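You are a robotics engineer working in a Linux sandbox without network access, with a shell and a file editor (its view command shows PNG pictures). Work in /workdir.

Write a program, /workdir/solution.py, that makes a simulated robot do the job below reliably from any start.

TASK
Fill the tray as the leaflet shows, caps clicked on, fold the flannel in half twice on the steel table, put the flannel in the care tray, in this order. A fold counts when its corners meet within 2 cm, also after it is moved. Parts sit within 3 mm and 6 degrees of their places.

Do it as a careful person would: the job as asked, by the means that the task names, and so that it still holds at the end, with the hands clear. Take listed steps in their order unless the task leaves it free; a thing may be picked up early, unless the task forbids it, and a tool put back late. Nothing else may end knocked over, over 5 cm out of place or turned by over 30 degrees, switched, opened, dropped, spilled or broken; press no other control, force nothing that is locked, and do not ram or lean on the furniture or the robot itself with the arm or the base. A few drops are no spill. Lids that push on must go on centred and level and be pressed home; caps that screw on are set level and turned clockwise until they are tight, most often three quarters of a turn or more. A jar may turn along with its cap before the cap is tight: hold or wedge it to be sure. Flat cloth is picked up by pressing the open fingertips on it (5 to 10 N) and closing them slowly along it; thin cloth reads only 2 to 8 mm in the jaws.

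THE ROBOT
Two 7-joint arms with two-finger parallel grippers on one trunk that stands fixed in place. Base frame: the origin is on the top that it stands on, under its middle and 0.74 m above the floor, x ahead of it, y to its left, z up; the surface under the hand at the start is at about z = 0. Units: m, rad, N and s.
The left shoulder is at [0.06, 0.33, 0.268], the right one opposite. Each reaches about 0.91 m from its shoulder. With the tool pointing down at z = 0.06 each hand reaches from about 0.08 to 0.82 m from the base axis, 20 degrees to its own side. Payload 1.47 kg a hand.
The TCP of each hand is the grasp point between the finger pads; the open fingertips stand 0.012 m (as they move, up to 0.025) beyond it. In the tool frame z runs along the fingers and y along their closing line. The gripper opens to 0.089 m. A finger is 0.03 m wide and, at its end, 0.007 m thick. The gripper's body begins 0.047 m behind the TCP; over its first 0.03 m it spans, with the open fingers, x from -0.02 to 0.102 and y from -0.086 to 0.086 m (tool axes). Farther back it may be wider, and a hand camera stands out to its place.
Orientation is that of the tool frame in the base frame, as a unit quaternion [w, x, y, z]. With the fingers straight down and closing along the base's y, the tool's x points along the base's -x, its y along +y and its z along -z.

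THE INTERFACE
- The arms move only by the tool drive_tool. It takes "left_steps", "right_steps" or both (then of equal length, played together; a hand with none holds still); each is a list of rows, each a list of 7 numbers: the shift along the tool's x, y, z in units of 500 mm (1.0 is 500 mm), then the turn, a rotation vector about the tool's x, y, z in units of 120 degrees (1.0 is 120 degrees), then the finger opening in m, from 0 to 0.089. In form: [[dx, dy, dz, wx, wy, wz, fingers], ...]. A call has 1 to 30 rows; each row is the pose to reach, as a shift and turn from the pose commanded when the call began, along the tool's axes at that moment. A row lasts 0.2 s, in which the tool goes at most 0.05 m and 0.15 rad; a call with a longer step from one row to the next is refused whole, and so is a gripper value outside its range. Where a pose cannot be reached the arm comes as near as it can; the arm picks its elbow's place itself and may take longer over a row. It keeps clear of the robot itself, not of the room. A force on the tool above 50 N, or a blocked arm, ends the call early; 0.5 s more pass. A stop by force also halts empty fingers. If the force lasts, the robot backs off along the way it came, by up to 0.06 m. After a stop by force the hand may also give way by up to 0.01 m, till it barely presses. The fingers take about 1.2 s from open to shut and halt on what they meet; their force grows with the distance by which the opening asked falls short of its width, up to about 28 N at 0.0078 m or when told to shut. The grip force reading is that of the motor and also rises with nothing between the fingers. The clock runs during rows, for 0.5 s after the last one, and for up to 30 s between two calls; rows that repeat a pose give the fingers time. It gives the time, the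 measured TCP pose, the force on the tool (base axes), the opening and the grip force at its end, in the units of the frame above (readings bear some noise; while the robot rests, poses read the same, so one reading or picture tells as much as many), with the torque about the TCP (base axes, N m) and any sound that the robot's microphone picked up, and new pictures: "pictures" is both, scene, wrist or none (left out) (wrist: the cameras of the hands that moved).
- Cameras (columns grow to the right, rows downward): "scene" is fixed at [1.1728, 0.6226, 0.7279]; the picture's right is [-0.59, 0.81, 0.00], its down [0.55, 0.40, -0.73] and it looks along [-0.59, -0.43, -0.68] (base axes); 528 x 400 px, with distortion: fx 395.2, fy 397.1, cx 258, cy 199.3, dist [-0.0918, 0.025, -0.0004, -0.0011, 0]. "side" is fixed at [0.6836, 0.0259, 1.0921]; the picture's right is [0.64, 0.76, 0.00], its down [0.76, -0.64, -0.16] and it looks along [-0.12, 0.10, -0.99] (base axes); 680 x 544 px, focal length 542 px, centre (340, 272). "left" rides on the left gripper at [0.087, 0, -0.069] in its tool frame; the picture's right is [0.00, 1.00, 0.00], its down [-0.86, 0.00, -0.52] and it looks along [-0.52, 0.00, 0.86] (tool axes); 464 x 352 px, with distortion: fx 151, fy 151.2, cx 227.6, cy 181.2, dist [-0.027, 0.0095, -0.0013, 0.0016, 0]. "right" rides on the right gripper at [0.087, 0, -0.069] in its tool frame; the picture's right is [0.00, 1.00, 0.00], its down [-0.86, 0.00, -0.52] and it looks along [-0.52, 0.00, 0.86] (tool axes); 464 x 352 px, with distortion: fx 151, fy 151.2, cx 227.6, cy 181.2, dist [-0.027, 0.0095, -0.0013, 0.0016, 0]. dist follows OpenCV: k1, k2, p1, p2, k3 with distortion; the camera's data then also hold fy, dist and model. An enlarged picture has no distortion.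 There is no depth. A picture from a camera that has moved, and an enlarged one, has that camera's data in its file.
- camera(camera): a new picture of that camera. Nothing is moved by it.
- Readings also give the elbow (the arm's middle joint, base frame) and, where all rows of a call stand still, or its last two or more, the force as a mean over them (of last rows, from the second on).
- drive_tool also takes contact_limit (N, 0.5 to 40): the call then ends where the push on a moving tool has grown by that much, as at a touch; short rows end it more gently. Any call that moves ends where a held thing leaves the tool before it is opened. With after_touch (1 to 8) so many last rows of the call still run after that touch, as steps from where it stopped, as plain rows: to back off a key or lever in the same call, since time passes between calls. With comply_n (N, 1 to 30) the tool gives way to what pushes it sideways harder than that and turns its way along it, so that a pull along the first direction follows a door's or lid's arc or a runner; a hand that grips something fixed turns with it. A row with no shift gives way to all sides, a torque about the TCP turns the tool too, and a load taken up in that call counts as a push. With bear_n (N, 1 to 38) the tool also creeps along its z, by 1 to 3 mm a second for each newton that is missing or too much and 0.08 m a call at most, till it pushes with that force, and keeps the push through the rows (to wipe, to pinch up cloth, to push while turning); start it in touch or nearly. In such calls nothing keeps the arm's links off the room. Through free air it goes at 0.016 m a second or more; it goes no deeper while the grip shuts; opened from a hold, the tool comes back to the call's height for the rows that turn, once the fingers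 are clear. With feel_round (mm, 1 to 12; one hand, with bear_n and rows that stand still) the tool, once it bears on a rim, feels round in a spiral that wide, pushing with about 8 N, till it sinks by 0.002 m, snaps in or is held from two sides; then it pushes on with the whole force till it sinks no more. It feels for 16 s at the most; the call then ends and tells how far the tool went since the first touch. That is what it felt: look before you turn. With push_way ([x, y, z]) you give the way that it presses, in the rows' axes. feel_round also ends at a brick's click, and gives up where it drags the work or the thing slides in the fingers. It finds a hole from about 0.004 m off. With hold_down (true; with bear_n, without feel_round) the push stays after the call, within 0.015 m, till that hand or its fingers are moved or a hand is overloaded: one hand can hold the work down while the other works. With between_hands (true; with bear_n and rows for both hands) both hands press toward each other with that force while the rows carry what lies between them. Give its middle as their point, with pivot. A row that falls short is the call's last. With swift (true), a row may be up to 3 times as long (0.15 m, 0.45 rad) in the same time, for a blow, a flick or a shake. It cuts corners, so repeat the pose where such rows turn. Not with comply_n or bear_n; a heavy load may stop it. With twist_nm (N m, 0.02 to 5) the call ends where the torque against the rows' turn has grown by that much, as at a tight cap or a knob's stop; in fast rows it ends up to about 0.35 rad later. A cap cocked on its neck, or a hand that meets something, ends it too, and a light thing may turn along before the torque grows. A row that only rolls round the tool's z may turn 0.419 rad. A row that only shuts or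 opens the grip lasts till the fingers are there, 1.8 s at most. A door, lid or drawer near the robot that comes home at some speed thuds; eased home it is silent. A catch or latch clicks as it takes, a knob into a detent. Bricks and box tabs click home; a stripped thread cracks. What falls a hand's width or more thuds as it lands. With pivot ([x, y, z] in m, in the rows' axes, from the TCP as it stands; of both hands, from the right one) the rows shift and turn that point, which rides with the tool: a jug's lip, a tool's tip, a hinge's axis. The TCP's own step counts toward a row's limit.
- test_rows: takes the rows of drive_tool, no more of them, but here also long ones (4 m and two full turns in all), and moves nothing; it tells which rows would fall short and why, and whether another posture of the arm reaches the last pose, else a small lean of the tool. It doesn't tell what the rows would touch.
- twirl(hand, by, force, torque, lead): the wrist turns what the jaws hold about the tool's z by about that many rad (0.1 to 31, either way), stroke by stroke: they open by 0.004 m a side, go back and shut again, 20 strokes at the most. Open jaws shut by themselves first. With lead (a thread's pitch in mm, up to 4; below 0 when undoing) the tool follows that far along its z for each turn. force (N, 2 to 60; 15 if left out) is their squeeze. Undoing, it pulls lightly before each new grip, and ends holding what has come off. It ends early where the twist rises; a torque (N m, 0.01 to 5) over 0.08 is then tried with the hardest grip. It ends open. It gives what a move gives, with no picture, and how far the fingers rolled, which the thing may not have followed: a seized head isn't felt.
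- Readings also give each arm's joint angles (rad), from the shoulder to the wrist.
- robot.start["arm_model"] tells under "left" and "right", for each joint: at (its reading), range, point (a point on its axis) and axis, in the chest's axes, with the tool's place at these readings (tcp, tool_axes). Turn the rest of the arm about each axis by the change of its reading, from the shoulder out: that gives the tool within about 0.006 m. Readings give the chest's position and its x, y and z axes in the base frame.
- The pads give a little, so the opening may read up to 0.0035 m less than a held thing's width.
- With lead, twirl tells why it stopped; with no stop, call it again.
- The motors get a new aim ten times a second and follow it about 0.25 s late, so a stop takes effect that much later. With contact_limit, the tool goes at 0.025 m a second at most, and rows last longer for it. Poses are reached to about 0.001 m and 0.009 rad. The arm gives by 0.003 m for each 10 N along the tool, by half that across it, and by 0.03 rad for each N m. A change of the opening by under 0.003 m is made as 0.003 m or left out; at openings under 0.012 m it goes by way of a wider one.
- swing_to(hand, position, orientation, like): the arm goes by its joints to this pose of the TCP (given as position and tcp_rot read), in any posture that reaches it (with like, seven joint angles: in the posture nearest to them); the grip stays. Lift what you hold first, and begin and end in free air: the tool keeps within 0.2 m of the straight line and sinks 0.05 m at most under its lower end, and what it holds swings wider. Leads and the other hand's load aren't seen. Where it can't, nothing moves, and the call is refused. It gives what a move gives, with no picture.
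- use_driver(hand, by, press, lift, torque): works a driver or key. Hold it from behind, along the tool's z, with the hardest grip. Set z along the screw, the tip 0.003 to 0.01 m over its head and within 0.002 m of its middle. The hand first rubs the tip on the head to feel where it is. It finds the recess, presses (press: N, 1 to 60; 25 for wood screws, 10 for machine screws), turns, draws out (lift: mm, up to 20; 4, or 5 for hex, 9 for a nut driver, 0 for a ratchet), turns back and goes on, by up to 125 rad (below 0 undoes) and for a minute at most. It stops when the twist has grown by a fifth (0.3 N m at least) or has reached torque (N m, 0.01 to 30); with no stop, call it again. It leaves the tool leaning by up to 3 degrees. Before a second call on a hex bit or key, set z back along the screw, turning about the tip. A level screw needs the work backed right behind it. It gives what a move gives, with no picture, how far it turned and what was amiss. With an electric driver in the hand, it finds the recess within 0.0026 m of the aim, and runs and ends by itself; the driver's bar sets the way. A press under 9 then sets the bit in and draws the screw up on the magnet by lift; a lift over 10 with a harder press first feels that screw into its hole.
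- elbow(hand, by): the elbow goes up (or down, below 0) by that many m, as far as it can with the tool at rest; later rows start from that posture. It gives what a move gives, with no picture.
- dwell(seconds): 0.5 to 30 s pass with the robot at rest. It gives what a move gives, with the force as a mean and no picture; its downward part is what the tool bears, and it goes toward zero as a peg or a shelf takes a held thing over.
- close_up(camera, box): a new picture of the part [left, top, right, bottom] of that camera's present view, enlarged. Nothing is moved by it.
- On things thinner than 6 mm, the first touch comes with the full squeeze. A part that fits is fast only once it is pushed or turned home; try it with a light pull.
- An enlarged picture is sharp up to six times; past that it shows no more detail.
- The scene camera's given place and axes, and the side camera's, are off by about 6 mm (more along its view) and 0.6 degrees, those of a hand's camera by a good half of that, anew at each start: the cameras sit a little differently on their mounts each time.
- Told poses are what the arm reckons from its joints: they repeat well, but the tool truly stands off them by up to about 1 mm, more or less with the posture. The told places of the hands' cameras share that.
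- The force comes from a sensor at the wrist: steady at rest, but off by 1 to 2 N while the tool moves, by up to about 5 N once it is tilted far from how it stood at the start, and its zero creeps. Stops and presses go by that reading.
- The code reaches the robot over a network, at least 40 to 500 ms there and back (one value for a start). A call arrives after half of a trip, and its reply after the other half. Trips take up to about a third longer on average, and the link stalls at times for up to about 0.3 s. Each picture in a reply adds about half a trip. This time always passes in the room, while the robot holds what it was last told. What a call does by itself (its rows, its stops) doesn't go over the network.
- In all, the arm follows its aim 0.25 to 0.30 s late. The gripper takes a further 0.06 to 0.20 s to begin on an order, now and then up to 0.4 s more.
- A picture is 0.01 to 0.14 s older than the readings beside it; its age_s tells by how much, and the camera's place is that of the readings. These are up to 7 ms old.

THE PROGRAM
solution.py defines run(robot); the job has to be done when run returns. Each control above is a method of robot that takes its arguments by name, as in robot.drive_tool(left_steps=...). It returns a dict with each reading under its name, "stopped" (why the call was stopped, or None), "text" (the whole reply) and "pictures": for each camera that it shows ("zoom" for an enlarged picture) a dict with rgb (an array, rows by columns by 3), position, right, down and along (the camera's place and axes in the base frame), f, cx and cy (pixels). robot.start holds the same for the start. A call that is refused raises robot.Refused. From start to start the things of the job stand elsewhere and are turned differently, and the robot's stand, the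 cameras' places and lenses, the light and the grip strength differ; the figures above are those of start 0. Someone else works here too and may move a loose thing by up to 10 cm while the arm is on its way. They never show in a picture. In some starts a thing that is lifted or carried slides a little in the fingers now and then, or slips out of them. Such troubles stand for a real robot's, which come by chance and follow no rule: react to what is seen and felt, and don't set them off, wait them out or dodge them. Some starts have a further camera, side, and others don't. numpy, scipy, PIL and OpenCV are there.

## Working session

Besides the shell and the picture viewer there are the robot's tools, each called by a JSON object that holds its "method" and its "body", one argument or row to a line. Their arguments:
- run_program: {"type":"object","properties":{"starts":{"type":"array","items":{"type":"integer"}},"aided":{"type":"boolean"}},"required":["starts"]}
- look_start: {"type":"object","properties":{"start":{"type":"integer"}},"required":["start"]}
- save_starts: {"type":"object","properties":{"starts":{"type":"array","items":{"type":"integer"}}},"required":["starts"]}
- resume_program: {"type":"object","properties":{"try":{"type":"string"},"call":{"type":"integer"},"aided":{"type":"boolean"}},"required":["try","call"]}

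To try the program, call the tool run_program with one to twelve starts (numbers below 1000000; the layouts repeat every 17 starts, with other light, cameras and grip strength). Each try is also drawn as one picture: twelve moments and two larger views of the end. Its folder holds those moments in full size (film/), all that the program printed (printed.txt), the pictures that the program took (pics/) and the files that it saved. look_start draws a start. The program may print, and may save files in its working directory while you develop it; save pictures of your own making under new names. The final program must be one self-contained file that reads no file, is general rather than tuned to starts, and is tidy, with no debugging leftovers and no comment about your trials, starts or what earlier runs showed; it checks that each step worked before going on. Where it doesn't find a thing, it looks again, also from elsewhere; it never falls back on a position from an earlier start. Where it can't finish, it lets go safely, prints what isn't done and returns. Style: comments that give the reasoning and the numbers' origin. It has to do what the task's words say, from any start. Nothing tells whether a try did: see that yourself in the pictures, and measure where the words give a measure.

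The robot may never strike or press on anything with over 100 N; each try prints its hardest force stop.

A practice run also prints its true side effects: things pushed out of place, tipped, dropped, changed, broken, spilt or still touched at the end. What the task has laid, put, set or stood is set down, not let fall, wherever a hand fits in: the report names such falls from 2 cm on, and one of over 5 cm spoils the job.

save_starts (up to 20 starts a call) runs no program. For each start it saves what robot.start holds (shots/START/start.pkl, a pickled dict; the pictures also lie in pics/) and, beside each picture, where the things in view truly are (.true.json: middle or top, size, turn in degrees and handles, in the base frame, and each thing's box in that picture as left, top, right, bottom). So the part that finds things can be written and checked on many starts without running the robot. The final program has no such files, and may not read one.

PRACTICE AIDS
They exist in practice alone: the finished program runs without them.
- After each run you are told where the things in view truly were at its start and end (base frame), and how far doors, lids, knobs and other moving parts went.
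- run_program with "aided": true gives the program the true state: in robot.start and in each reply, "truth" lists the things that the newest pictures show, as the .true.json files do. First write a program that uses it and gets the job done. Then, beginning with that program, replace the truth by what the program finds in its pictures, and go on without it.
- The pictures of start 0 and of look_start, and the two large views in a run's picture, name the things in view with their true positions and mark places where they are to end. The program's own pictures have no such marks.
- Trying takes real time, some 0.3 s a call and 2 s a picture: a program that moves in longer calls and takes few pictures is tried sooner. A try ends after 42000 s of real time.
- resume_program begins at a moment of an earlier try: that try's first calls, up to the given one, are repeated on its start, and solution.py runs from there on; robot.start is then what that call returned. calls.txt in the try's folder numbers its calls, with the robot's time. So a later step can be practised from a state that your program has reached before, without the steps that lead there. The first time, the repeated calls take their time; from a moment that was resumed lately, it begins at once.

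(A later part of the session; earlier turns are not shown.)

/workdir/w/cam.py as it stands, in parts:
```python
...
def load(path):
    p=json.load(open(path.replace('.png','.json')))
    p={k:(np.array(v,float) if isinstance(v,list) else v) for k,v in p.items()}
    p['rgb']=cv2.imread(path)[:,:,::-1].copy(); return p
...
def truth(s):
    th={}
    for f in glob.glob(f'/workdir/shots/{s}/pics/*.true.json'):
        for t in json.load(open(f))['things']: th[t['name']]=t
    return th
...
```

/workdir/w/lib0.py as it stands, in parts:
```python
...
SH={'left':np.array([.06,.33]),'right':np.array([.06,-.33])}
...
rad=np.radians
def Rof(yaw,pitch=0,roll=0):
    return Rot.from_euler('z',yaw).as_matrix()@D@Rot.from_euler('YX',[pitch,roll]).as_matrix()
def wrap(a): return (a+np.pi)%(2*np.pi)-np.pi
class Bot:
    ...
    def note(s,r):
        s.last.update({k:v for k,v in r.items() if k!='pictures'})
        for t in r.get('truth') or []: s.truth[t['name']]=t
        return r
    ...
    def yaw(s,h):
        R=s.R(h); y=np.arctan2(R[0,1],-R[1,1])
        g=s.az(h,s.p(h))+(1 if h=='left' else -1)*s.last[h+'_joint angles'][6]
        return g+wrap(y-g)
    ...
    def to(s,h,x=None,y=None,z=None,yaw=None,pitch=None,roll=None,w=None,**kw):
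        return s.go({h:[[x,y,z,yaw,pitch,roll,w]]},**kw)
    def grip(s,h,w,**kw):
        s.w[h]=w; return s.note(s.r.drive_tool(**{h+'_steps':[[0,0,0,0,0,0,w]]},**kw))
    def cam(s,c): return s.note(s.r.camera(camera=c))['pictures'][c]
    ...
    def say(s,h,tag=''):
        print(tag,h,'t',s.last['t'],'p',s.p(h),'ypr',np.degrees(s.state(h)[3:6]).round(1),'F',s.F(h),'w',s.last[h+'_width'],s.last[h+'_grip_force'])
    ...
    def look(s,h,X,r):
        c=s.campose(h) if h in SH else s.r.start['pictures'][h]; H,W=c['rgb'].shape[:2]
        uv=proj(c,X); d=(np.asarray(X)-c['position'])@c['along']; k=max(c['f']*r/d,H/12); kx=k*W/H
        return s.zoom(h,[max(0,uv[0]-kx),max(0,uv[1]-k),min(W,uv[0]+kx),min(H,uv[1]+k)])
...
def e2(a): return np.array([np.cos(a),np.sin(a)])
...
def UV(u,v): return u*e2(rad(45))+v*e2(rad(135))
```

View /workdir/w/m1.png

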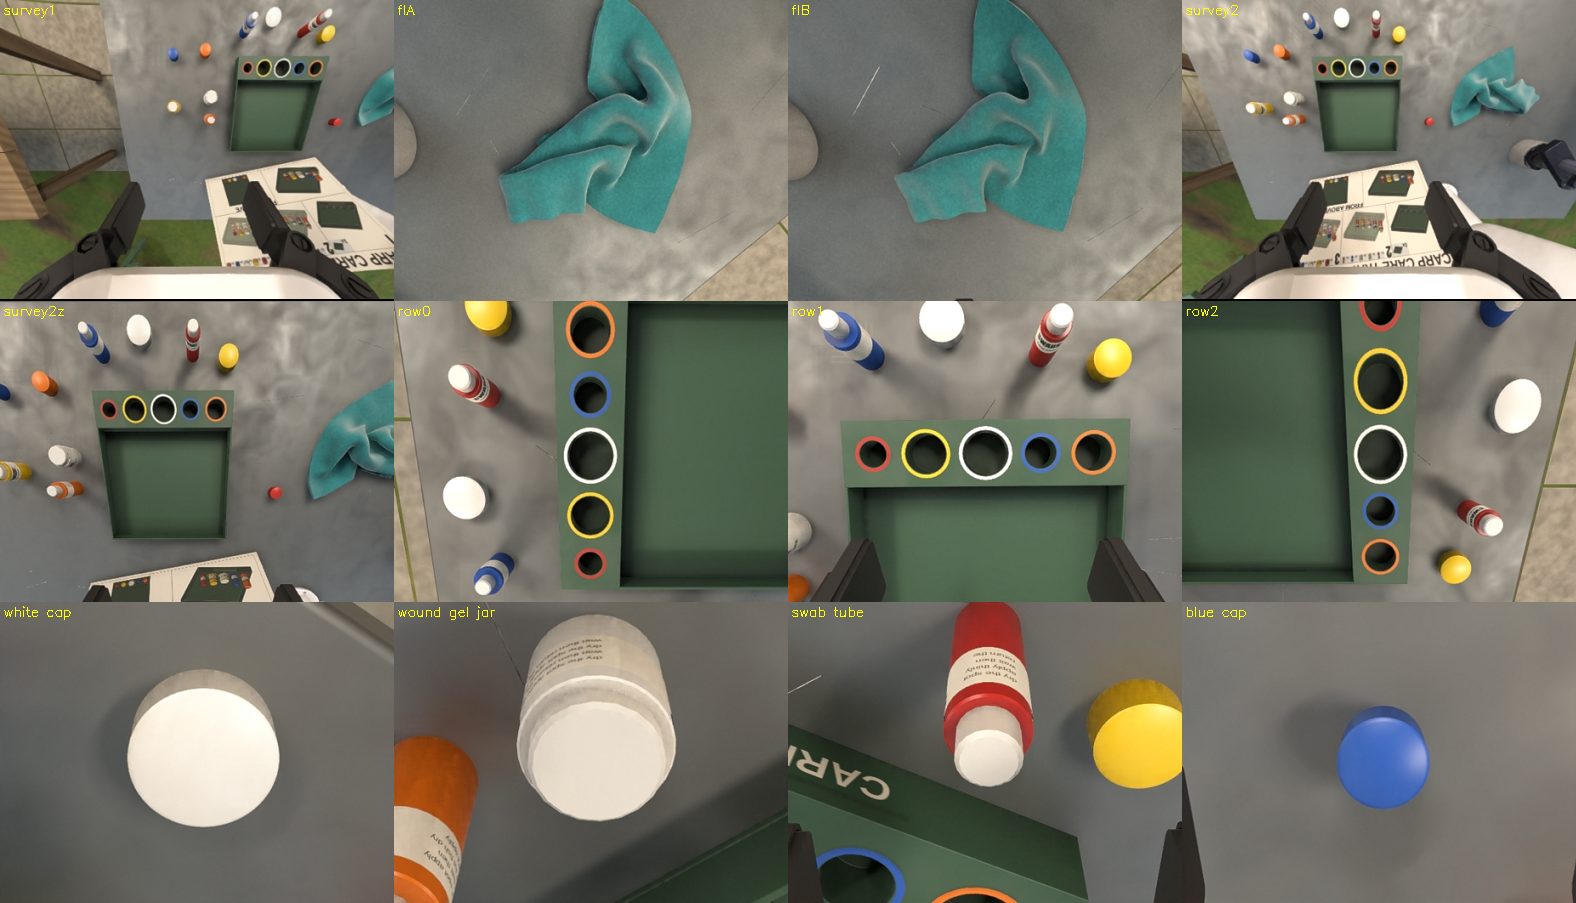

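View /workdir/w/m2.png

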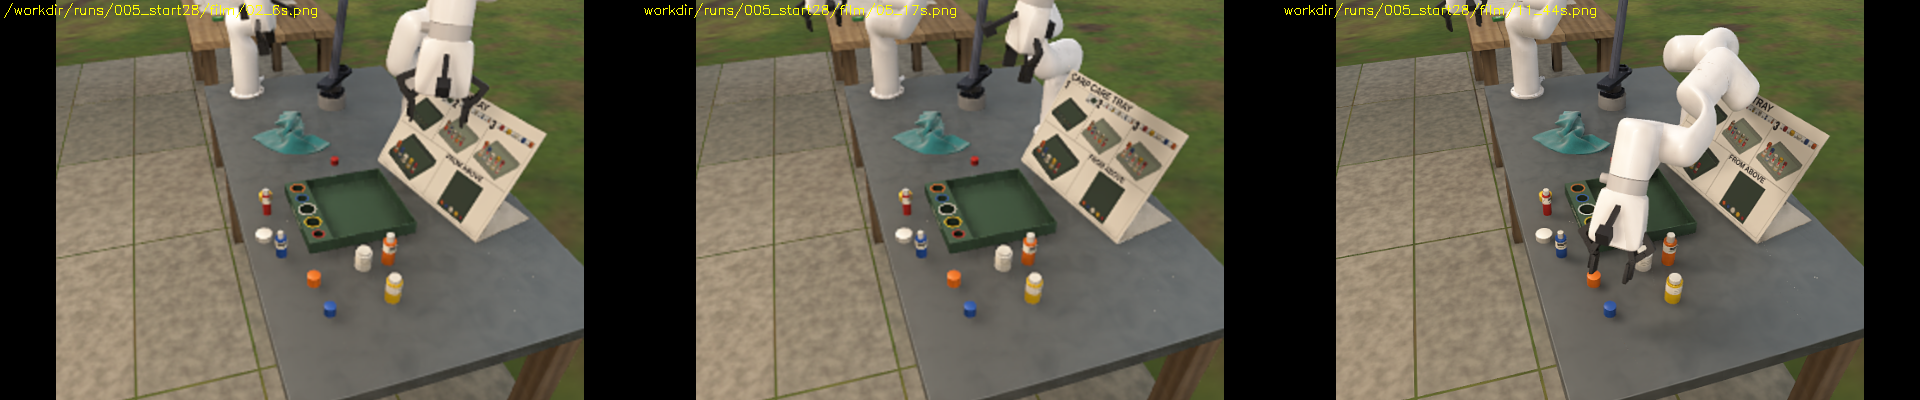

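```bash
cd /workdir; cat >> w/lib0.py <<'E'
LOG=open('log.txt','w')
def print(*a):
    LOG.write(' '.join(str(x) for x in a)+'\n'); LOG.flush()
def toUV(p): p=np.asarray(p)[...,:2]; return np.stack([p@e2(rad(45)),p@e2(rad(135))],-1)
def fk(m,q):
    R=np.eye(3); t=np.array([0,0,.268]); P=[];A=[]
    for p,a,d in zip(np.array(m['point']),np.array(m['axis']),np.asarray(q)-m['at']):
        P.append(R@p+t); A.append(R@a); Q=Rot.from_rotvec(a/np.linalg.norm(a)*d).as_matrix(); t=t+R@(p-Q@p); R=R@Q
    return R@m['tcp']+t, R@np.array(m['tool_axes']).T, np.array(P), np.array(A)
def ik(m,h,p,yaw,pitch,roll,j3):
    from scipy.optimize import least_squares
    sg=1 if h=='right' else -1; az=np.arctan2(p[1]-SH[h][1],p[0]-SH[h][0]); Rg=Rof(yaw,pitch,roll)
    def f(q):
        x,R,_,_=fk(m,q); return [*(x-p),*(.3*Rot.from_matrix(R.T@Rg).as_rotvec()),.1*(q[2]-j3)]
    r=least_squares(f,[sg*az,.3,j3,1.8,0,1.2,-sg*(yaw-az)]); return r.x,np.abs(r.fun).max()
def quat(R): return np.roll(Rot.from_matrix(R).as_quat(),1).tolist()
E
python3 - <<'E'
import pickle,json
K={}
for s in range(17):
    d=pickle.load(open(f'/workdir/shots/{s}/start.pkl','rb')); K[s]=[float(x) for x in d['left_position'][:2]+d['right_position'][:2]]
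open('/workdir/w/keys.py','w').write('KEYS='+repr(K)+'''
def layout(robot):
    v=np.array(list(robot.start['left_position'][:2])+list(robot.start['right_position'][:2])); return min(KEYS,key=lambda k:np.abs(v-KEYS[k]).sum())
''')
for s in (18,19,22,28,32,34):
    log,tr=pickle.load(open(f'/workdir/runs/005_start{s}/log.pkl','rb')); print(s,[(l['q'][1],l['q'][2]) for l in log if l['tag'][:2]!='fl' and l['tag'][-1]!='z'])
E
cat > w/cl0.py <<'E'
N=None
def nearyaw(b,h,P,yaw,mod=2*np.pi,off=0):
    az=b.az(h,P)+off; return az+(yaw-az+mod/2)%mod-mod/2
def prep(b):
    """dev only: set posture, move caps near the flannel into the tray"""
    b.go({'left':[[N,N,.37,N,N,N,.06]],'right':[[N,N,.33,N,N,N,N],[.25,-.42,.30,rad(60),0,0,N]]})
    m=b.r.start['arm_model']['left']; p=np.array([.45,.15,.33]); q,e=ik(m,'left',p,rad(-45),0,0,-.3)
    b.to('left',*p,rad(-45))
    b.note(b.r.swing_to(hand='left',position=p.tolist(),orientation=quat(Rof(rad(-45))),like=q.tolist())); print('swing',q,b.last['left_joint angles'],b.last['left_elbow'],b.last['t'])
    b.cam('left'); I=np.array(b.truth['care tray inside']['top']); k=0
    for n,t in list(b.truth.items()):
        if n.endswith('cap') and toUV(t['centre'])[0]<.44:
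            P=t['centre'][:2]; y=b.az('left',P); Q=I[:2]+UV(.085,-.07+.036*k); k+=1
            b.go({'left':[[*P,.11,y,0,0,.06],[*P,.028,y,0,0,.06]]}); b.grip('left',0)
            b.go({'left':[[*P,.13,y,0,0,0],[*Q,.13,rad(-45),0,0,0],[*Q,.034,N,0,0,0]]}); b.grip('left',.06); b.to('left',z=.14)
    print('prep done',b.last['t'],b.last['left_joint angles'])
def pinch(b,hs,w0,f=7,n=4,pics=None):
    rows=[[0,0,0,0,0,0,w] for w in [w0]*3+list(np.linspace(w0,0,n+1)[1:])+[0]]
    kw={'pictures':pics} if pics else {}
    r=b.note(b.r.drive_tool(**{h+'_steps':rows for h in hs},bear_n=f,**kw))
    if r['stopped']: print('STOP',r['stopped'])
    for h in hs: b.w[h]=0; b.say(h,'pinch')
def OC(b): return np.array(b.truth['flannel']['own_corners'])
def shot(b,tag,C,r=.2):
    p=b.look('scene',np.array(C,float),r); cv2.imwrite(f'v_{len(SHOTS):02d}_{tag}.png',p['rgb'][:,:,::-1]); SHOTS.append(tag)
    oc=OC(b); print(tag,'t',b.last['t'],'uvz',np.c_[toUV(oc),oc[:,2]].round(3).tolist(),b.truth['flannel']['lies_open'],b.truth['flannel']['top_z'],'w',b.last['left_width'],b.last['right_width'])
def wshot(b,h,tag,r=.05):
    p=b.look(h,b.p(h)+b.R(h)@[0,0,.025],r); cv2.imwrite(f'v_{len(SHOTS):02d}_{tag}.png',p['rgb'][:,:,::-1]); SHOTS.append(tag)
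SHOTS=[]
def site(b):
    T=b.truth['steel table']; vmin=toUV(T['top'])[1]-.345; tr=b.truth['care tray']; a=rad(tr['yaw'])
    um=min(toUV(np.array(tr['centre'][:2])+i*.125*e2(a)+j*.1375*e2(a+np.pi/2))[0] for i in(-1,1) for j in(-1,1))
    return min(um-.175,.24),vmin+.175
def flatten(b,i,j,w0=.035,d=.025):
    oc=OC(b); cen=np.array(b.truth['flannel']['centre'])[:2]
    if toUV(oc[i])[0]<toUV(oc[j])[0]: i,j=j,i
    e=(oc[i]-oc[j])[:2]; e/=np.linalg.norm(e); n=np.array([-e[1],e[0]]); n*=np.sign(n@(cen-oc[i][:2]))
    PL=oc[i][:2]-.02*e+d*n; PR=oc[j][:2]+.02*e+d*n; a=np.arctan2(e[1],e[0])
    yl=nearyaw(b,'left',PL,a); yr=nearyaw(b,'right',PR,a); print('yaws',np.degrees([yl,yr]))
    b.go({'left':[[N,N,.15,N,N,N,w0],[*PL,.13,yl,0,0,w0],[*PL,oc[i][2]+.033,yl,0,0,w0]],'right':[[N,N,.2,N,N,N,w0],[*PR,.13,yr,0,0,w0],[*PR,oc[j][2]+.033,yr,0,0,w0]]})
    pinch(b,SH,w0); wshot(b,'left','pinchL'); wshot(b,'right','pinchR')
    u,v=site(b); y=rad(45); yl=yl+wrap(y-yl); yr=yr+wrap(y-yr)
    def both(hw,v,z): return [*UV(u+hw,v),z,yl,0,0,0],[*UV(u-hw,v),z,yr,0,0,0]
    def go(pts,**kw):
        P=[both(*p) for p in pts]; return b.go({'left':[p[0] for p in P],'right':[p[1] for p in P]},**kw)
    b.go({h:[[N,N,.2,N,N,N,N]] for h in SH},step=.035)
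    go([(.105,v+.1,.36)],step=.035); shot(b,'hang',[*UV(u,v+.1),.2])
    go([(.155,v+.1,.36)],step=.005,contact_limit=2); b.say('left'); b.say('right'); hw=np.linalg.norm(b.p('left')-b.p('right'))/2-.002; print('hw',hw)
    go([(hw,v+.15,.36)],step=.03); shot(b,'taut',[*UV(u,v+.1),.2])
    go([(hw,v+.15,.30),(hw,v-.08,.06),(hw,v-.125,.04)],step=.03); shot(b,'laid',[*UV(u,v),.02])
    b.go({h:[[N,N,N,N,N,N,.045]] for h in SH},hold=1); b.go({h:[[N,N,.13,N,N,N,N]] for h in SH}); shot(b,'flat',[*UV(u,v),.02])
    return i,j
E
cat > w/e3.py <<'E'
def run(robot):
    b=Bot(robot); k=layout(robot); prep(b)
    w0,d,d2={1:(.035,.025,.03),2:(.035,.012,.015),3:(.05,.01,.01),6:(.025,.016,.02),9:(.05,.03,.035),11:(.035,.002,.005),12:(.025,.008,.02),15:(.05,.02,.02)}[k]
    print('variant',k,w0,d,d2)
    i,j=flatten(b,2,3)
    if b.truth['flannel']['lies_open']<.85: return
    oc=OC(b)[:,:2]; o=np.argsort(toUV(oc)[:,1]); A=sorted(oc[o[:2]],key=lambda p:-toUV(p)[0]); B=sorted(oc[o[2:]],key=lambda p:-toUV(p)[0])
    un=lambda x:x/np.linalg.norm(x)
    paths={};st={}
    for h,a,c,ao,co in (('left',A[0],B[0],A[1],B[1]),('right',A[1],B[1],A[0],B[0])):
        e=un(ao-a); n=un(c-a); P=a+.016*e+d*n; Q=c+.016*un(co-c)-(d+.012)*n
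        y=np.arctan2(e[1],e[0]); y=b.yaw(h)+(y-b.yaw(h)+np.pi/2)%np.pi-np.pi/2
        st[h]=[[*P,.07,y,0,0,w0],[*P,.036,y,0,0,w0]]
        paths[h]=[[*(P+(Q-P)*s),z,y,0,0,0] for s,z in((.08,.07),(.42,.145),(.58,.145),(.9,.07),(1,.042))]
    b.go(st); pinch(b,SH,w0); wshot(b,'right','f1pinch')
    b.go({h:p[:2] for h,p in paths.items()},step=.025); wshot(b,'right','f1up',.07)
    b.go({h:p[2:] for h,p in paths.items()},step=.025); C=[*oc.mean(0),.02]; shot(b,'f1down',C)
    b.go({h:[[N,N,N,N,N,N,.045]] for h in SH},hold=1); b.go({'left':[[N,N,.13,N,N,N,N],[.45,.2,.25,N,N,N,N]],'right':[[N,N,.13,N,N,N,N]]*2}); shot(b,'fold1',C)
    oc=OC(b)[:,:2]; o=np.argsort(toUV(oc)[:,0]); a=oc[o[:2]].mean(0); c=oc[o[2:]].mean(0); n=un(c-a); e=np.array([n[1],-n[0]])
    h='right'; P=a+.065*e+d2*n; Q=c+.065*e-(d2+.012)*n; y=nearyaw(b,h,P,np.arctan2(e[1],e[0]))
    b.go({h:[[*P,.09,y,0,0,w0+.01],[*P,.042,y,0,0,w0+.01]]}); pinch(b,[h],w0+.01); wshot(b,h,'f2pinch')
    pa=[[*(P+(Q-P)*s),z,y,0,0,0] for s,z in((.08,.07),(.42,.145),(.58,.145),(.9,.08),(1,.055))]
    b.go({h:pa[:2]},step=.025); shot(b,'f2up',C); b.go({h:pa[2:]},step=.025); shot(b,'f2down',C)
    b.go({h:[[N,N,N,N,N,N,.055]]},hold=1); b.to(h,z=.2); shot(b,'fold2',C); wshot(b,h,'top',.05)
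E
cat w/lib0.py w/keys.py w/cl0.py w/e3.py > solution.py; cd /tmp; python3 -c "
import sys,pickle; sys.path.insert(0,'/workdir'); import solution as S, numpy as np
d=pickle.load(open('/workdir/shots/0/start.pkl','rb')); m=d['arm_model']['left']
for j3 in(-.3,.3):
  q,e=S.ik(m,'left',np.array([.7,.33,.1]),0,0,0,j3); print(q,e,S.fk(m,q)[2][3])"
```

```text
18 [(0.609, -0.216), (-0.431, -0.086), (0.115, -0.374), (-0.321, -0.398), (-0.6, 0.421), (0.257, 0.764), (0.679, 0.4), (0.541, 0.379), (-0.012, 0.82)]
19 [(0.663, 0.648), (-0.571, 0.634), (-0.492, 0.763), (-1.089, 1.408), (-1.063, 1.487), (-0.929, 2.0), (-0.792, 1.794), (-0.852, 1.899), (-1.066, 2.051)]
22 [(0.606, 0.333), (-0.476, 0.41), (-0.068, 0.41), (-0.089, 1.216), (0.588, 0.867), (0.792, 1.471), (1.087, 1.126), (1.115, 1.152), (0.92, 1.361)]
28 [(0.726, 0.894), (-0.707, 0.771), (0.836, 1.054), (0.225, 1.377), (0.248, 1.094), (1.037, 0.93), (0.883, 0.901), (0.836, 1.026), (1.136, 0.817)]
32 [(0.637, 0.506), (-0.51, 0.517), (0.377, 0.763), (-0.218, 0.768), (-0.597, 1.51), (-0.665, 2.217), (-1.002, 2.197), (-0.792, 2.14), (-0.909, 2.22)]
34 [(0.733, 0.911), (-0.705, 0.768), (0.84, 1.063), (0.234, 1.382), (0.237, 1.108), (0.243, 1.482), (0.895, 0.822), (1.021, 0.866), (0.787, 1.115)]
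[ 0.2155  0.7298 -0.3     1.3995  0.2297  1.0465 -0.1275] 2.7000961466683293e-09 [0.2907 0.2953 0.4529]
[-0.2157  0.7299  0.3     1.3993 -0.2296  1.0465  0.1274] 2.71993894074285e-09 [0.2907 0.3646 0.4529]
```

{"method": "run_program", "body": {
  "starts": [1,2,3,6,9,11,12,15],
  "aided": true
}}

```text
start 1: the program ran to its end; ended at 55 s after 35 calls; force stops 0; side effects: none; picture: runs/006_start1/film.png
truly, at the start (base frame, m): antiseptic spray bottle middle [0.781, 0.289, 0.042], turned 151.0 degrees; mouth drops bottle middle [0.684, 0.411, 0.036], turned -120.0 degrees; wound gel jar middle [0.746, 0.341, 0.026], turned 117.0 degrees; wound powder shaker middle [0.662, 0.643, 0.033], turned -53.0 degrees; swab tube middle [0.639, 0.468, 0.038], turned 72.0 degrees; orange cap middle [0.399, -0.066, 0.013], turned -65.0 degrees; blue cap middle [0.396, 0.066, 0.012], turned 29.0 degrees; white cap middle [0.475, 0.062, 0.008], turned 84.0 degrees; yellow cap middle [0.574, 0.066, 0.009], turned -115.0 degrees; red cap middle [0.61, 0.138, 0.01], turned -94.0 degrees; flannel middle [0.28, -0.085, 0.019], its own corners [[0.206, -0.148, 0.003], [0.281, -0.054, 0.003], [0.328, 0.054, 0.021], [0.343, -0.192, 0.003]], 35% lying open; steel table top [0.322, 0.244, 0.0], turned 45.0 degrees; care tray inside top [0.534, 0.291, 0.004], turned -142.0 degrees; leaflet middle [0.321, 0.545, 0.133], turned 45.0 degrees; care tray middle [0.517, 0.313, 0.017], turned -142.0 degrees
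truly, at the end (base frame, m): antiseptic spray bottle middle [0.781, 0.289, 0.042], turned 151.0 degrees; mouth drops bottle middle [0.684, 0.411, 0.036], turned -120.0 degrees; wound gel jar middle [0.746, 0.341, 0.026], turned 117.0 degrees; wound powder shaker middle [0.662, 0.643, 0.033], turned -53.0 degrees; swab tube middle [0.639, 0.468, 0.038], turned 72.0 degrees; orange cap middle [0.399, -0.066, 0.013], turned -65.0 degrees; blue cap middle [0.396, 0.066, 0.012], turned 29.0 degrees; white cap middle [0.475, 0.062, 0.008], turned 84.0 degrees; yellow cap middle [0.574, 0.066, 0.009], turned -115.0 degrees; red cap middle [0.61, 0.138, 0.01], turned -94.0 degrees; flannel middle [0.28, -0.085, 0.019], its own corners [[0.206, -0.148, 0.003], [0.281, -0.054, 0.003], [0.329, 0.054, 0.02], [0.345, -0.193, 0.003]], 35% lying open; steel table top [0.322, 0.244, 0.0], turned 45.0 degrees; care tray inside top [0.534, 0.291, 0.004], turned -142.0 degrees; care tray middle [0.517, 0.313, 0.017], turned -142.0 degrees

start 2: the program crashed; ended at 8 s after 4 calls; force stops 0; side effects: none; picture: runs/006_start2/film.png
truly, at the start (base frame, m): antiseptic spray bottle middle [0.715, 0.514, 0.042], turned 46.0 degrees; mouth drops bottle middle [0.543, 0.5, 0.036], turned 46.0 degrees; wound gel jar middle [0.57, 0.446, 0.026], turned 104.0 degrees; wound powder shaker middle [0.834, 0.405, 0.033], turned 36.0 degrees; swab tube middle [0.625, 0.37, 0.038], turned 36.0 degrees; orange cap middle [0.676, 0.386, 0.013], turned 70.0 degrees; blue cap middle [0.726, 0.344, 0.012], turned -106.0 degrees; white cap middle [0.639, 0.123, 0.008], turned 57.0 degrees; yellow cap middle [0.578, 0.025, 0.009], turned 6.0 degrees; red cap middle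 [0.716, 0.232, 0.01], turned -109.0 degrees; flannel middle [0.32, -0.075, 0.019], its own corners [[0.244, -0.137, 0.003], [0.302, -0.046, 0.003], [0.379, 0.071, 0.032], [0.381, -0.187, 0.003]], 38% lying open; steel table top [0.322, 0.244, 0.0], turned 45.0 degrees; care tray inside top [0.448, 0.21, 0.004], turned 144.0 degrees; leaflet middle [0.369, 0.562, 0.133], turned 46.0 degrees; care tray middle [0.464, 0.232, 0.017], turned 144.0 degrees
truly, at the end (base frame, m): antiseptic spray bottle middle [0.715, 0.514, 0.042], turned 46.0 degrees; mouth drops bottle middle [0.543, 0.5, 0.036], turned 46.0 degrees; wound gel jar middle [0.57, 0.446, 0.026], turned 104.0 degrees; wound powder shaker middle [0.834, 0.405, 0.033], turned 36.0 degrees; swab tube middle [0.625, 0.37, 0.038], turned 36.0 degrees; orange cap middle [0.676, 0.386, 0.013], turned 70.0 degrees; blue cap middle [0.726, 0.344, 0.012], turned -106.0 degrees; white cap middle [0.639, 0.123, 0.008], turned 57.0 degrees; yellow cap middle [0.578, 0.025, 0.009], turned 6.0 degrees; red cap middle [0.716, 0.232, 0.01], turned -109.0 degrees; flannel middle [0.32, -0.075, 0.019], its own corners [[0.244, -0.137, 0.003], [0.302, -0.046, 0.003], [0.379, 0.071, 0.032], [0.381, -0.187, 0.003]], 38% lying open; steel table top [0.322, 0.244, 0.0], turned 45.0 degrees; care tray inside top [0.448, 0.21, 0.004], turned 144.0 degrees; care tray middle [0.464, 0.232, 0.017], turned 144.0 degrees
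Traceback (most recent call last):
  File "solution.py", line 157, in run
    b=Bot(robot); k=layout(robot); prep(b)
                                   ~~~~^^^
  File "solution.py", line 112, in prep
    b.note(b.r.swing_to(hand='left',position=p.tolist(),orientation=quat(Rof(rad(-45))),like=q.tolist())); print('swing',q,b.last['left_joint angles'],b.last['left_elbow'],b.last['t'])
           ~~~~~~~~~~~~^^^^^^^^^^^^^^^^^^^^^^^^^^^^^^^^^^^^^^^^^^^^^^^^^^^^^^^^^^^^^^^^^^^^^^^^^^^^^^^^^
Refused: it found no way there; nothing moved

start 3: the program ran to its end; ended at 79 s after 45 calls; force stops 0; side effects: care tray leaflet is still touched; picture: runs/006_start3/film.png
truly, at the start (base frame, m): antiseptic spray bottle middle [0.777, 0.538, 0.042], turned 136.0 degrees; mouth drops bottle middle [0.68, 0.198, 0.036], turned -47.0 degrees; wound gel jar middle [0.798, 0.446, 0.026], turned 117.0 degrees; wound powder shaker middle [0.591, 0.531, 0.033], turned 11.0 degrees; swab tube middle [0.713, 0.44, 0.038], turned -55.0 degrees; orange cap middle [0.413, 0.036, 0.013], turned -50.0 degrees; blue cap middle [0.492, 0.111, 0.012], turned -95.0 degrees; white cap middle [0.32, 0.167, 0.008], turned -136.0 degrees; yellow cap middle [0.531, 0.018, 0.009], turned -37.0 degrees; red cap middle [0.58, 0.041, 0.01], turned -87.0 degrees; flannel middle [0.258, 0.002, 0.02], its own corners [[0.194, -0.067, 0.003], [0.243, 0.028, 0.003], [0.295, 0.145, 0.003], [0.33, -0.096, 0.003]], 35% lying open; steel table top [0.322, 0.244, 0.0], turned 45.0 degrees; care tray inside top [0.513, 0.336, 0.004], turned 45.0 degrees; leaflet middle [0.297, 0.515, 0.133], turned 57.0 degrees; care tray middle [0.532, 0.316, 0.017], turned 45.0 degrees
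truly, at the end (base frame, m): antiseptic spray bottle middle [0.777, 0.538, 0.042], turned 136.0 degrees; mouth drops bottle middle [0.68, 0.198, 0.036], turned -47.0 degrees; wound gel jar middle [0.798, 0.446, 0.026], turned 117.0 degrees; wound powder shaker middle [0.591, 0.531, 0.033], turned 11.0 degrees; swab tube middle [0.713, 0.44, 0.038], turned -55.0 degrees; orange cap middle [0.413, 0.036, 0.013], turned -50.0 degrees; blue cap middle [0.492, 0.111, 0.012], turned -95.0 degrees; white cap middle [0.579, 0.399, 0.012], turned -149.0 degrees; yellow cap middle [0.531, 0.018, 0.009], turned -37.0 degrees; red cap middle [0.58, 0.041, 0.01], turned -87.0 degrees; flannel middle [0.255, 0.002, 0.019], its own corners [[0.194, -0.067, 0.003], [0.243, 0.028, 0.003], [0.28, 0.144, 0.003], [0.333, -0.101, 0.003]], 35% lying open; steel table top [0.322, 0.244, 0.0], turned 45.0 degrees; care tray inside top [0.517, 0.341, 0.004], turned 44.0 degrees; care tray middle [0.536, 0.322, 0.017], turned 44.0 degrees; leaflet middle [0.251, 0.566, 0.134], turned 61.0 degrees

start 6: the program ran to its end; ended at 64 s after 36 calls; force stops 0; side effects: none; picture: runs/006_start6/film.png
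truly, at the start (base frame, m): antiseptic spray bottle middle [0.764, 0.228, 0.042], turned -13.0 degrees; mouth drops bottle middle [0.722, 0.327, 0.036], turned -16.0 degrees; wound gel jar middle [0.769, 0.447, 0.026], turned -83.0 degrees; wound powder shaker middle [0.594, 0.497, 0.033], turned -15.0 degrees; swab tube middle [0.609, 0.418, 0.038], turned -113.0 degrees; orange cap middle [0.73, 0.12, 0.013], turned -28.0 degrees; blue cap middle [0.44, -0.147, 0.012], turned 11.0 degrees; white cap middle [0.441, -0.06, 0.008], turned 113.0 degrees; yellow cap middle [0.473, 0.029, 0.009], turned -112.0 degrees; red cap middle [0.62, 0.063, 0.01], turned 145.0 degrees; flannel middle [0.274, -0.024, 0.017], its own corners [[0.236, -0.119, 0.003], [0.245, -0.015, 0.003], [0.244, 0.138, 0.003], [0.397, -0.085, 0.003]], 38% lying open; steel table top [0.322, 0.173, 0.0], turned 45.0 degrees; care tray inside top [0.513, 0.265, 0.004], turned 45.0 degrees; leaflet middle [0.34, 0.494, 0.133], turned 41.0 degrees; care tray middle [0.532, 0.246, 0.017], turned 45.0 degrees
truly, at the end (base frame, m): antiseptic spray bottle middle [0.764, 0.228, 0.042], turned -13.0 degrees; mouth drops bottle middle [0.722, 0.327, 0.036], turned -16.0 degrees; wound gel jar middle [0.769, 0.447, 0.026], turned -83.0 degrees; wound powder shaker middle [0.594, 0.497, 0.033], turned -15.0 degrees; swab tube middle [0.609, 0.418, 0.038], turned -113.0 degrees; orange cap middle [0.73, 0.12, 0.013], turned -28.0 degrees; blue cap middle [0.44, -0.147, 0.012], turned 11.0 degrees; white cap middle [0.441, -0.06, 0.008], turned 113.0 degrees; yellow cap middle [0.567, 0.309, 0.013], turned -127.0 degrees; red cap middle [0.62, 0.063, 0.01], turned 145.0 degrees; flannel middle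 [0.24, -0.105, 0.014], its own corners [[0.205, -0.017, 0.018], [0.189, -0.002, 0.003], [0.19, -0.138, 0.006], [0.353, -0.235, 0.021]], 31% lying open; steel table top [0.322, 0.173, 0.0], turned 45.0 degrees; care tray inside top [0.513, 0.265, 0.004], turned 45.0 degrees; care tray middle [0.532, 0.246, 0.017], turned 45.0 degrees

start 9: the program crashed; ended at 9 s after 4 calls; force stops 0; side effects: none; picture: runs/006_start9/film.png
truly, at the start (base frame, m): antiseptic spray bottle middle [0.666, 0.515, 0.042], turned -40.0 degrees; mouth drops bottle middle [0.578, 0.498, 0.036], turned 65.0 degrees; wound gel jar middle [0.672, 0.221, 0.026], turned 85.0 degrees; wound powder shaker middle [0.735, 0.278, 0.033], turned 177.0 degrees; swab tube middle [0.624, 0.469, 0.038], turned -147.0 degrees; orange cap middle [0.439, 0.132, 0.013], turned 75.0 degrees; blue cap middle [0.363, 0.176, 0.012], turned -158.0 degrees; white cap middle [0.374, 0.024, 0.008], turned -153.0 degrees; yellow cap middle [0.507, 0.029, 0.009], turned 78.0 degrees; red cap middle [0.522, 0.127, 0.01], turned 139.0 degrees; flannel middle [0.215, -0.002, 0.018], its own corners [[0.187, -0.097, 0.003], [0.19, 0.025, 0.003], [0.178, 0.143, 0.003], [0.33, -0.053, 0.003]], 36% lying open; steel table top [0.286, 0.279, 0.0], turned 45.0 degrees; care tray inside top [0.477, 0.371, 0.004], turned 45.0 degrees; leaflet middle [0.328, 0.55, 0.133], turned 42.0 degrees; care tray middle [0.497, 0.352, 0.017], turned 45.0 degrees
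truly, at the end (base frame, m): antiseptic spray bottle middle [0.666, 0.515, 0.042], turned -40.0 degrees; mouth drops bottle middle [0.578, 0.498, 0.036], turned 65.0 degrees; wound gel jar middle [0.672, 0.221, 0.026], turned 85.0 degrees; wound powder shaker middle [0.735, 0.278, 0.033], turned 177.0 degrees; swab tube middle [0.624, 0.469, 0.038], turned -147.0 degrees; orange cap middle [0.439, 0.132, 0.013], turned 75.0 degrees; blue cap middle [0.363, 0.176, 0.012], turned -158.0 degrees; white cap middle [0.374, 0.024, 0.008], turned -153.0 degrees; yellow cap middle [0.507, 0.029, 0.009], turned 78.0 degrees; red cap middle [0.522, 0.127, 0.01], turned 139.0 degrees; flannel middle [0.215, -0.002, 0.018], its own corners [[0.187, -0.097, 0.003], [0.19, 0.025, 0.003], [0.178, 0.143, 0.003], [0.33, -0.053, 0.003]], 36% lying open; steel table top [0.286, 0.279, 0.0], turned 45.0 degrees; care tray inside top [0.477, 0.371, 0.004], turned 45.0 degrees; care tray middle [0.497, 0.352, 0.017], turned 45.0 degrees
Traceback (most recent call last):
  File "solution.py", line 157, in run
    b=Bot(robot); k=layout(robot); prep(b)
                                   ~~~~^^^
  File "solution.py", line 112, in prep
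    b.note(b.r.swing_to(hand='left',position=p.tolist(),orientation=quat(Rof(rad(-45))),like=q.tolist())); print('swing',q,b.last['left_joint angles'],b.last['left_elbow'],b.last['t'])
           ~~~~~~~~~~~~^^^^^^^^^^^^^^^^^^^^^^^^^^^^^^^^^^^^^^^^^^^^^^^^^^^^^^^^^^^^^^^^^^^^^^^^^^^^^^^^^
Refused: it found no way there; nothing moved

start 11: the program ran to its end; ended at 49 s after 25 calls; force stops 0; side effects: none; picture: runs/006_start11/film.png
truly, at the start (base frame, m): antiseptic spray bottle middle [0.652, 0.479, 0.042], turned 147.0 degrees; mouth drops bottle middle [0.752, 0.251, 0.036], turned 138.0 degrees; wound gel jar middle [0.694, 0.434, 0.026], turned -96.0 degrees; wound powder shaker middle [0.752, 0.53, 0.033], turned -78.0 degrees; swab tube middle [0.637, 0.137, 0.038], turned -159.0 degrees; orange cap middle [0.794, 0.36, 0.013], turned -122.0 degrees; blue cap middle [0.852, 0.43, 0.012], turned 37.0 degrees; white cap middle [0.721, 0.182, 0.008], turned -129.0 degrees; yellow cap middle [0.587, 0.098, 0.009], turned -64.0 degrees; red cap middle [0.342, 0.183, 0.01], turned 171.0 degrees; flannel middle [0.257, -0.015, 0.017], its own corners [[0.193, -0.089, 0.003], [0.235, 0.005, 0.003], [0.277, 0.136, 0.021], [0.339, -0.117, 0.003]], 38% lying open; steel table top [0.322, 0.244, 0.0], turned 45.0 degrees; care tray inside top [0.513, 0.336, 0.004], turned 45.0 degrees; leaflet middle [0.297, 0.518, 0.133], turned 58.0 degrees; care tray middle [0.532, 0.316, 0.017], turned 45.0 degrees
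truly, at the end (base frame, m): antiseptic spray bottle middle [0.652, 0.479, 0.042], turned 147.0 degrees; mouth drops bottle middle [0.752, 0.251, 0.036], turned 138.0 degrees; wound gel jar middle [0.694, 0.434, 0.026], turned -96.0 degrees; wound powder shaker middle [0.752, 0.53, 0.033], turned -78.0 degrees; swab tube middle [0.637, 0.137, 0.038], turned -159.0 degrees; orange cap middle [0.794, 0.36, 0.013], turned -122.0 degrees; blue cap middle [0.852, 0.43, 0.012], turned 37.0 degrees; white cap middle [0.721, 0.182, 0.008], turned -129.0 degrees; yellow cap middle [0.587, 0.098, 0.009], turned -64.0 degrees; red cap middle [0.628, 0.351, 0.014], turned 155.0 degrees; flannel middle [0.257, -0.016, 0.017], its own corners [[0.193, -0.089, 0.003], [0.235, 0.005, 0.003], [0.283, 0.135, 0.003], [0.333, -0.123, 0.003]], 37% lying open; steel table top [0.322, 0.244, 0.0], turned 45.0 degrees; care tray inside top [0.518, 0.341, 0.004], turned 45.0 degrees; care tray middle [0.537, 0.322, 0.017], turned 45.0 degrees

start 12: the program ran to its end; ended at 58 s after 26 calls; force stops 0; side effects: none; picture: runs/006_start12/film.png
truly, at the start (base frame, m): antiseptic spray bottle middle [0.662, 0.192, 0.042], turned -55.0 degrees; mouth drops bottle middle [0.783, 0.526, 0.036], turned 175.0 degrees; wound gel jar middle [0.746, 0.248, 0.026], turned 41.0 degrees; wound powder shaker middle [0.703, 0.496, 0.033], turned 51.0 degrees; swab tube middle [0.742, 0.44, 0.038], turned 66.0 degrees; orange cap middle [0.712, 0.401, 0.013], turned -41.0 degrees; blue cap middle [0.79, 0.328, 0.012], turned -38.0 degrees; white cap middle [0.649, 0.118, 0.008], turned -142.0 degrees; yellow cap middle [0.485, 0.128, 0.009], turned -78.0 degrees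; red cap middle [0.575, 0.119, 0.01], turned -66.0 degrees; flannel middle [0.323, -0.04, 0.018], its own corners [[0.292, -0.132, 0.003], [0.296, -0.014, 0.003], [0.292, 0.108, 0.003], [0.432, -0.098, 0.003]], 37% lying open; steel table top [0.322, 0.244, 0.0], turned 45.0 degrees; care tray inside top [0.513, 0.336, 0.004], turned 45.0 degrees; leaflet middle [0.323, 0.49, 0.133], turned 41.0 degrees; care tray middle [0.532, 0.316, 0.017], turned 45.0 degrees
truly, at the end (base frame, m): antiseptic spray bottle middle [0.662, 0.192, 0.042], turned -55.0 degrees; mouth drops bottle middle [0.783, 0.526, 0.036], turned 175.0 degrees; wound gel jar middle [0.746, 0.248, 0.026], turned 41.0 degrees; wound powder shaker middle [0.703, 0.496, 0.033], turned 51.0 degrees; swab tube middle [0.742, 0.44, 0.038], turned 66.0 degrees; orange cap middle [0.712, 0.401, 0.013], turned -41.0 degrees; blue cap middle [0.79, 0.328, 0.012], turned -38.0 degrees; white cap middle [0.649, 0.118, 0.008], turned -142.0 degrees; yellow cap middle [0.485, 0.128, 0.009], turned -78.0 degrees; red cap middle [0.575, 0.119, 0.01], turned -66.0 degrees; flannel middle [0.31, 0.019, 0.013], its own corners [[0.294, -0.132, 0.003], [0.173, 0.013, 0.003], [0.278, 0.19, 0.003], [0.464, 0.053, 0.003]], 52% lying open; steel table top [0.322, 0.244, 0.0], turned 45.0 degrees; care tray inside top [0.513, 0.336, 0.004], turned 45.0 degrees; care tray middle [0.532, 0.316, 0.017], turned 45.0 degrees

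start 15: the program crashed; ended at 10 s after 4 calls; force stops 0; side effects: none; picture: runs/006_start15/film.png
truly, at the start (base frame, m): antiseptic spray bottle middle [0.691, 0.483, 0.042], turned -80.0 degrees; mouth drops bottle middle [0.48, 0.486, 0.036], turned 65.0 degrees; wound gel jar middle [0.743, 0.545, 0.026], turned -175.0 degrees; wound powder shaker middle [0.602, 0.493, 0.033], turned -94.0 degrees; swab tube middle [0.662, 0.353, 0.038], turned 160.0 degrees; orange cap middle [0.757, 0.33, 0.013], turned 4.0 degrees; blue cap middle [0.691, 0.191, 0.012], turned -132.0 degrees; white cap middle [0.548, 0.018, 0.008], turned -9.0 degrees; yellow cap middle [0.608, 0.07, 0.009], turned 92.0 degrees; red cap middle [0.649, 0.128, 0.01], turned -67.0 degrees; flannel middle [0.243, -0.001, 0.017], its own corners [[0.22, -0.106, 0.003], [0.211, 0.021, 0.003], [0.193, 0.143, 0.003], [0.383, -0.012, 0.003]], 40% lying open; steel table top [0.322, 0.244, 0.0], turned 45.0 degrees; care tray inside top [0.436, 0.267, 0.004], turned 52.0 degrees; leaflet middle [0.3, 0.528, 0.133], turned 52.0 degrees; care tray middle [0.458, 0.25, 0.017], turned 52.0 degrees
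truly, at the end (base frame, m): antiseptic spray bottle middle [0.691, 0.483, 0.042], turned -80.0 degrees; mouth drops bottle middle [0.48, 0.486, 0.036], turned 65.0 degrees; wound gel jar middle [0.743, 0.545, 0.026], turned -175.0 degrees; wound powder shaker middle [0.602, 0.493, 0.033], turned -94.0 degrees; swab tube middle [0.662, 0.353, 0.038], turned 160.0 degrees; orange cap middle [0.757, 0.33, 0.013], turned 4.0 degrees; blue cap middle [0.691, 0.191, 0.012], turned -132.0 degrees; white cap middle [0.548, 0.018, 0.008], turned -9.0 degrees; yellow cap middle [0.608, 0.07, 0.009], turned 92.0 degrees; red cap middle [0.649, 0.128, 0.01], turned -67.0 degrees; flannel middle [0.243, -0.001, 0.017], its own corners [[0.22, -0.106, 0.003], [0.211, 0.021, 0.003], [0.193, 0.143, 0.003], [0.383, -0.012, 0.003]], 40% lying open; steel table top [0.322, 0.244, 0.0], turned 45.0 degrees; care tray inside top [0.436, 0.267, 0.004], turned 52.0 degrees; care tray middle [0.458, 0.25, 0.017], turned 52.0 degrees
Traceback (most recent call last):
  File "solution.py", line 157, in run
    b=Bot(robot); k=layout(robot); prep(b)
                                   ~~~~^^^
  File "solution.py", line 112, in prep
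    b.note(b.r.swing_to(hand='left',position=p.tolist(),orientation=quat(Rof(rad(-45))),like=q.tolist())); print('swing',q,b.last['left_joint angles'],b.last['left_elbow'],b.last['t'])
           ~~~~~~~~~~~~^^^^^^^^^^^^^^^^^^^^^^^^^^^^^^^^^^^^^^^^^^^^^^^^^^^^^^^^^^^^^^^^^^^^^^^^^^^^^^^^^
Refused: it found no way there; nothing moved
```

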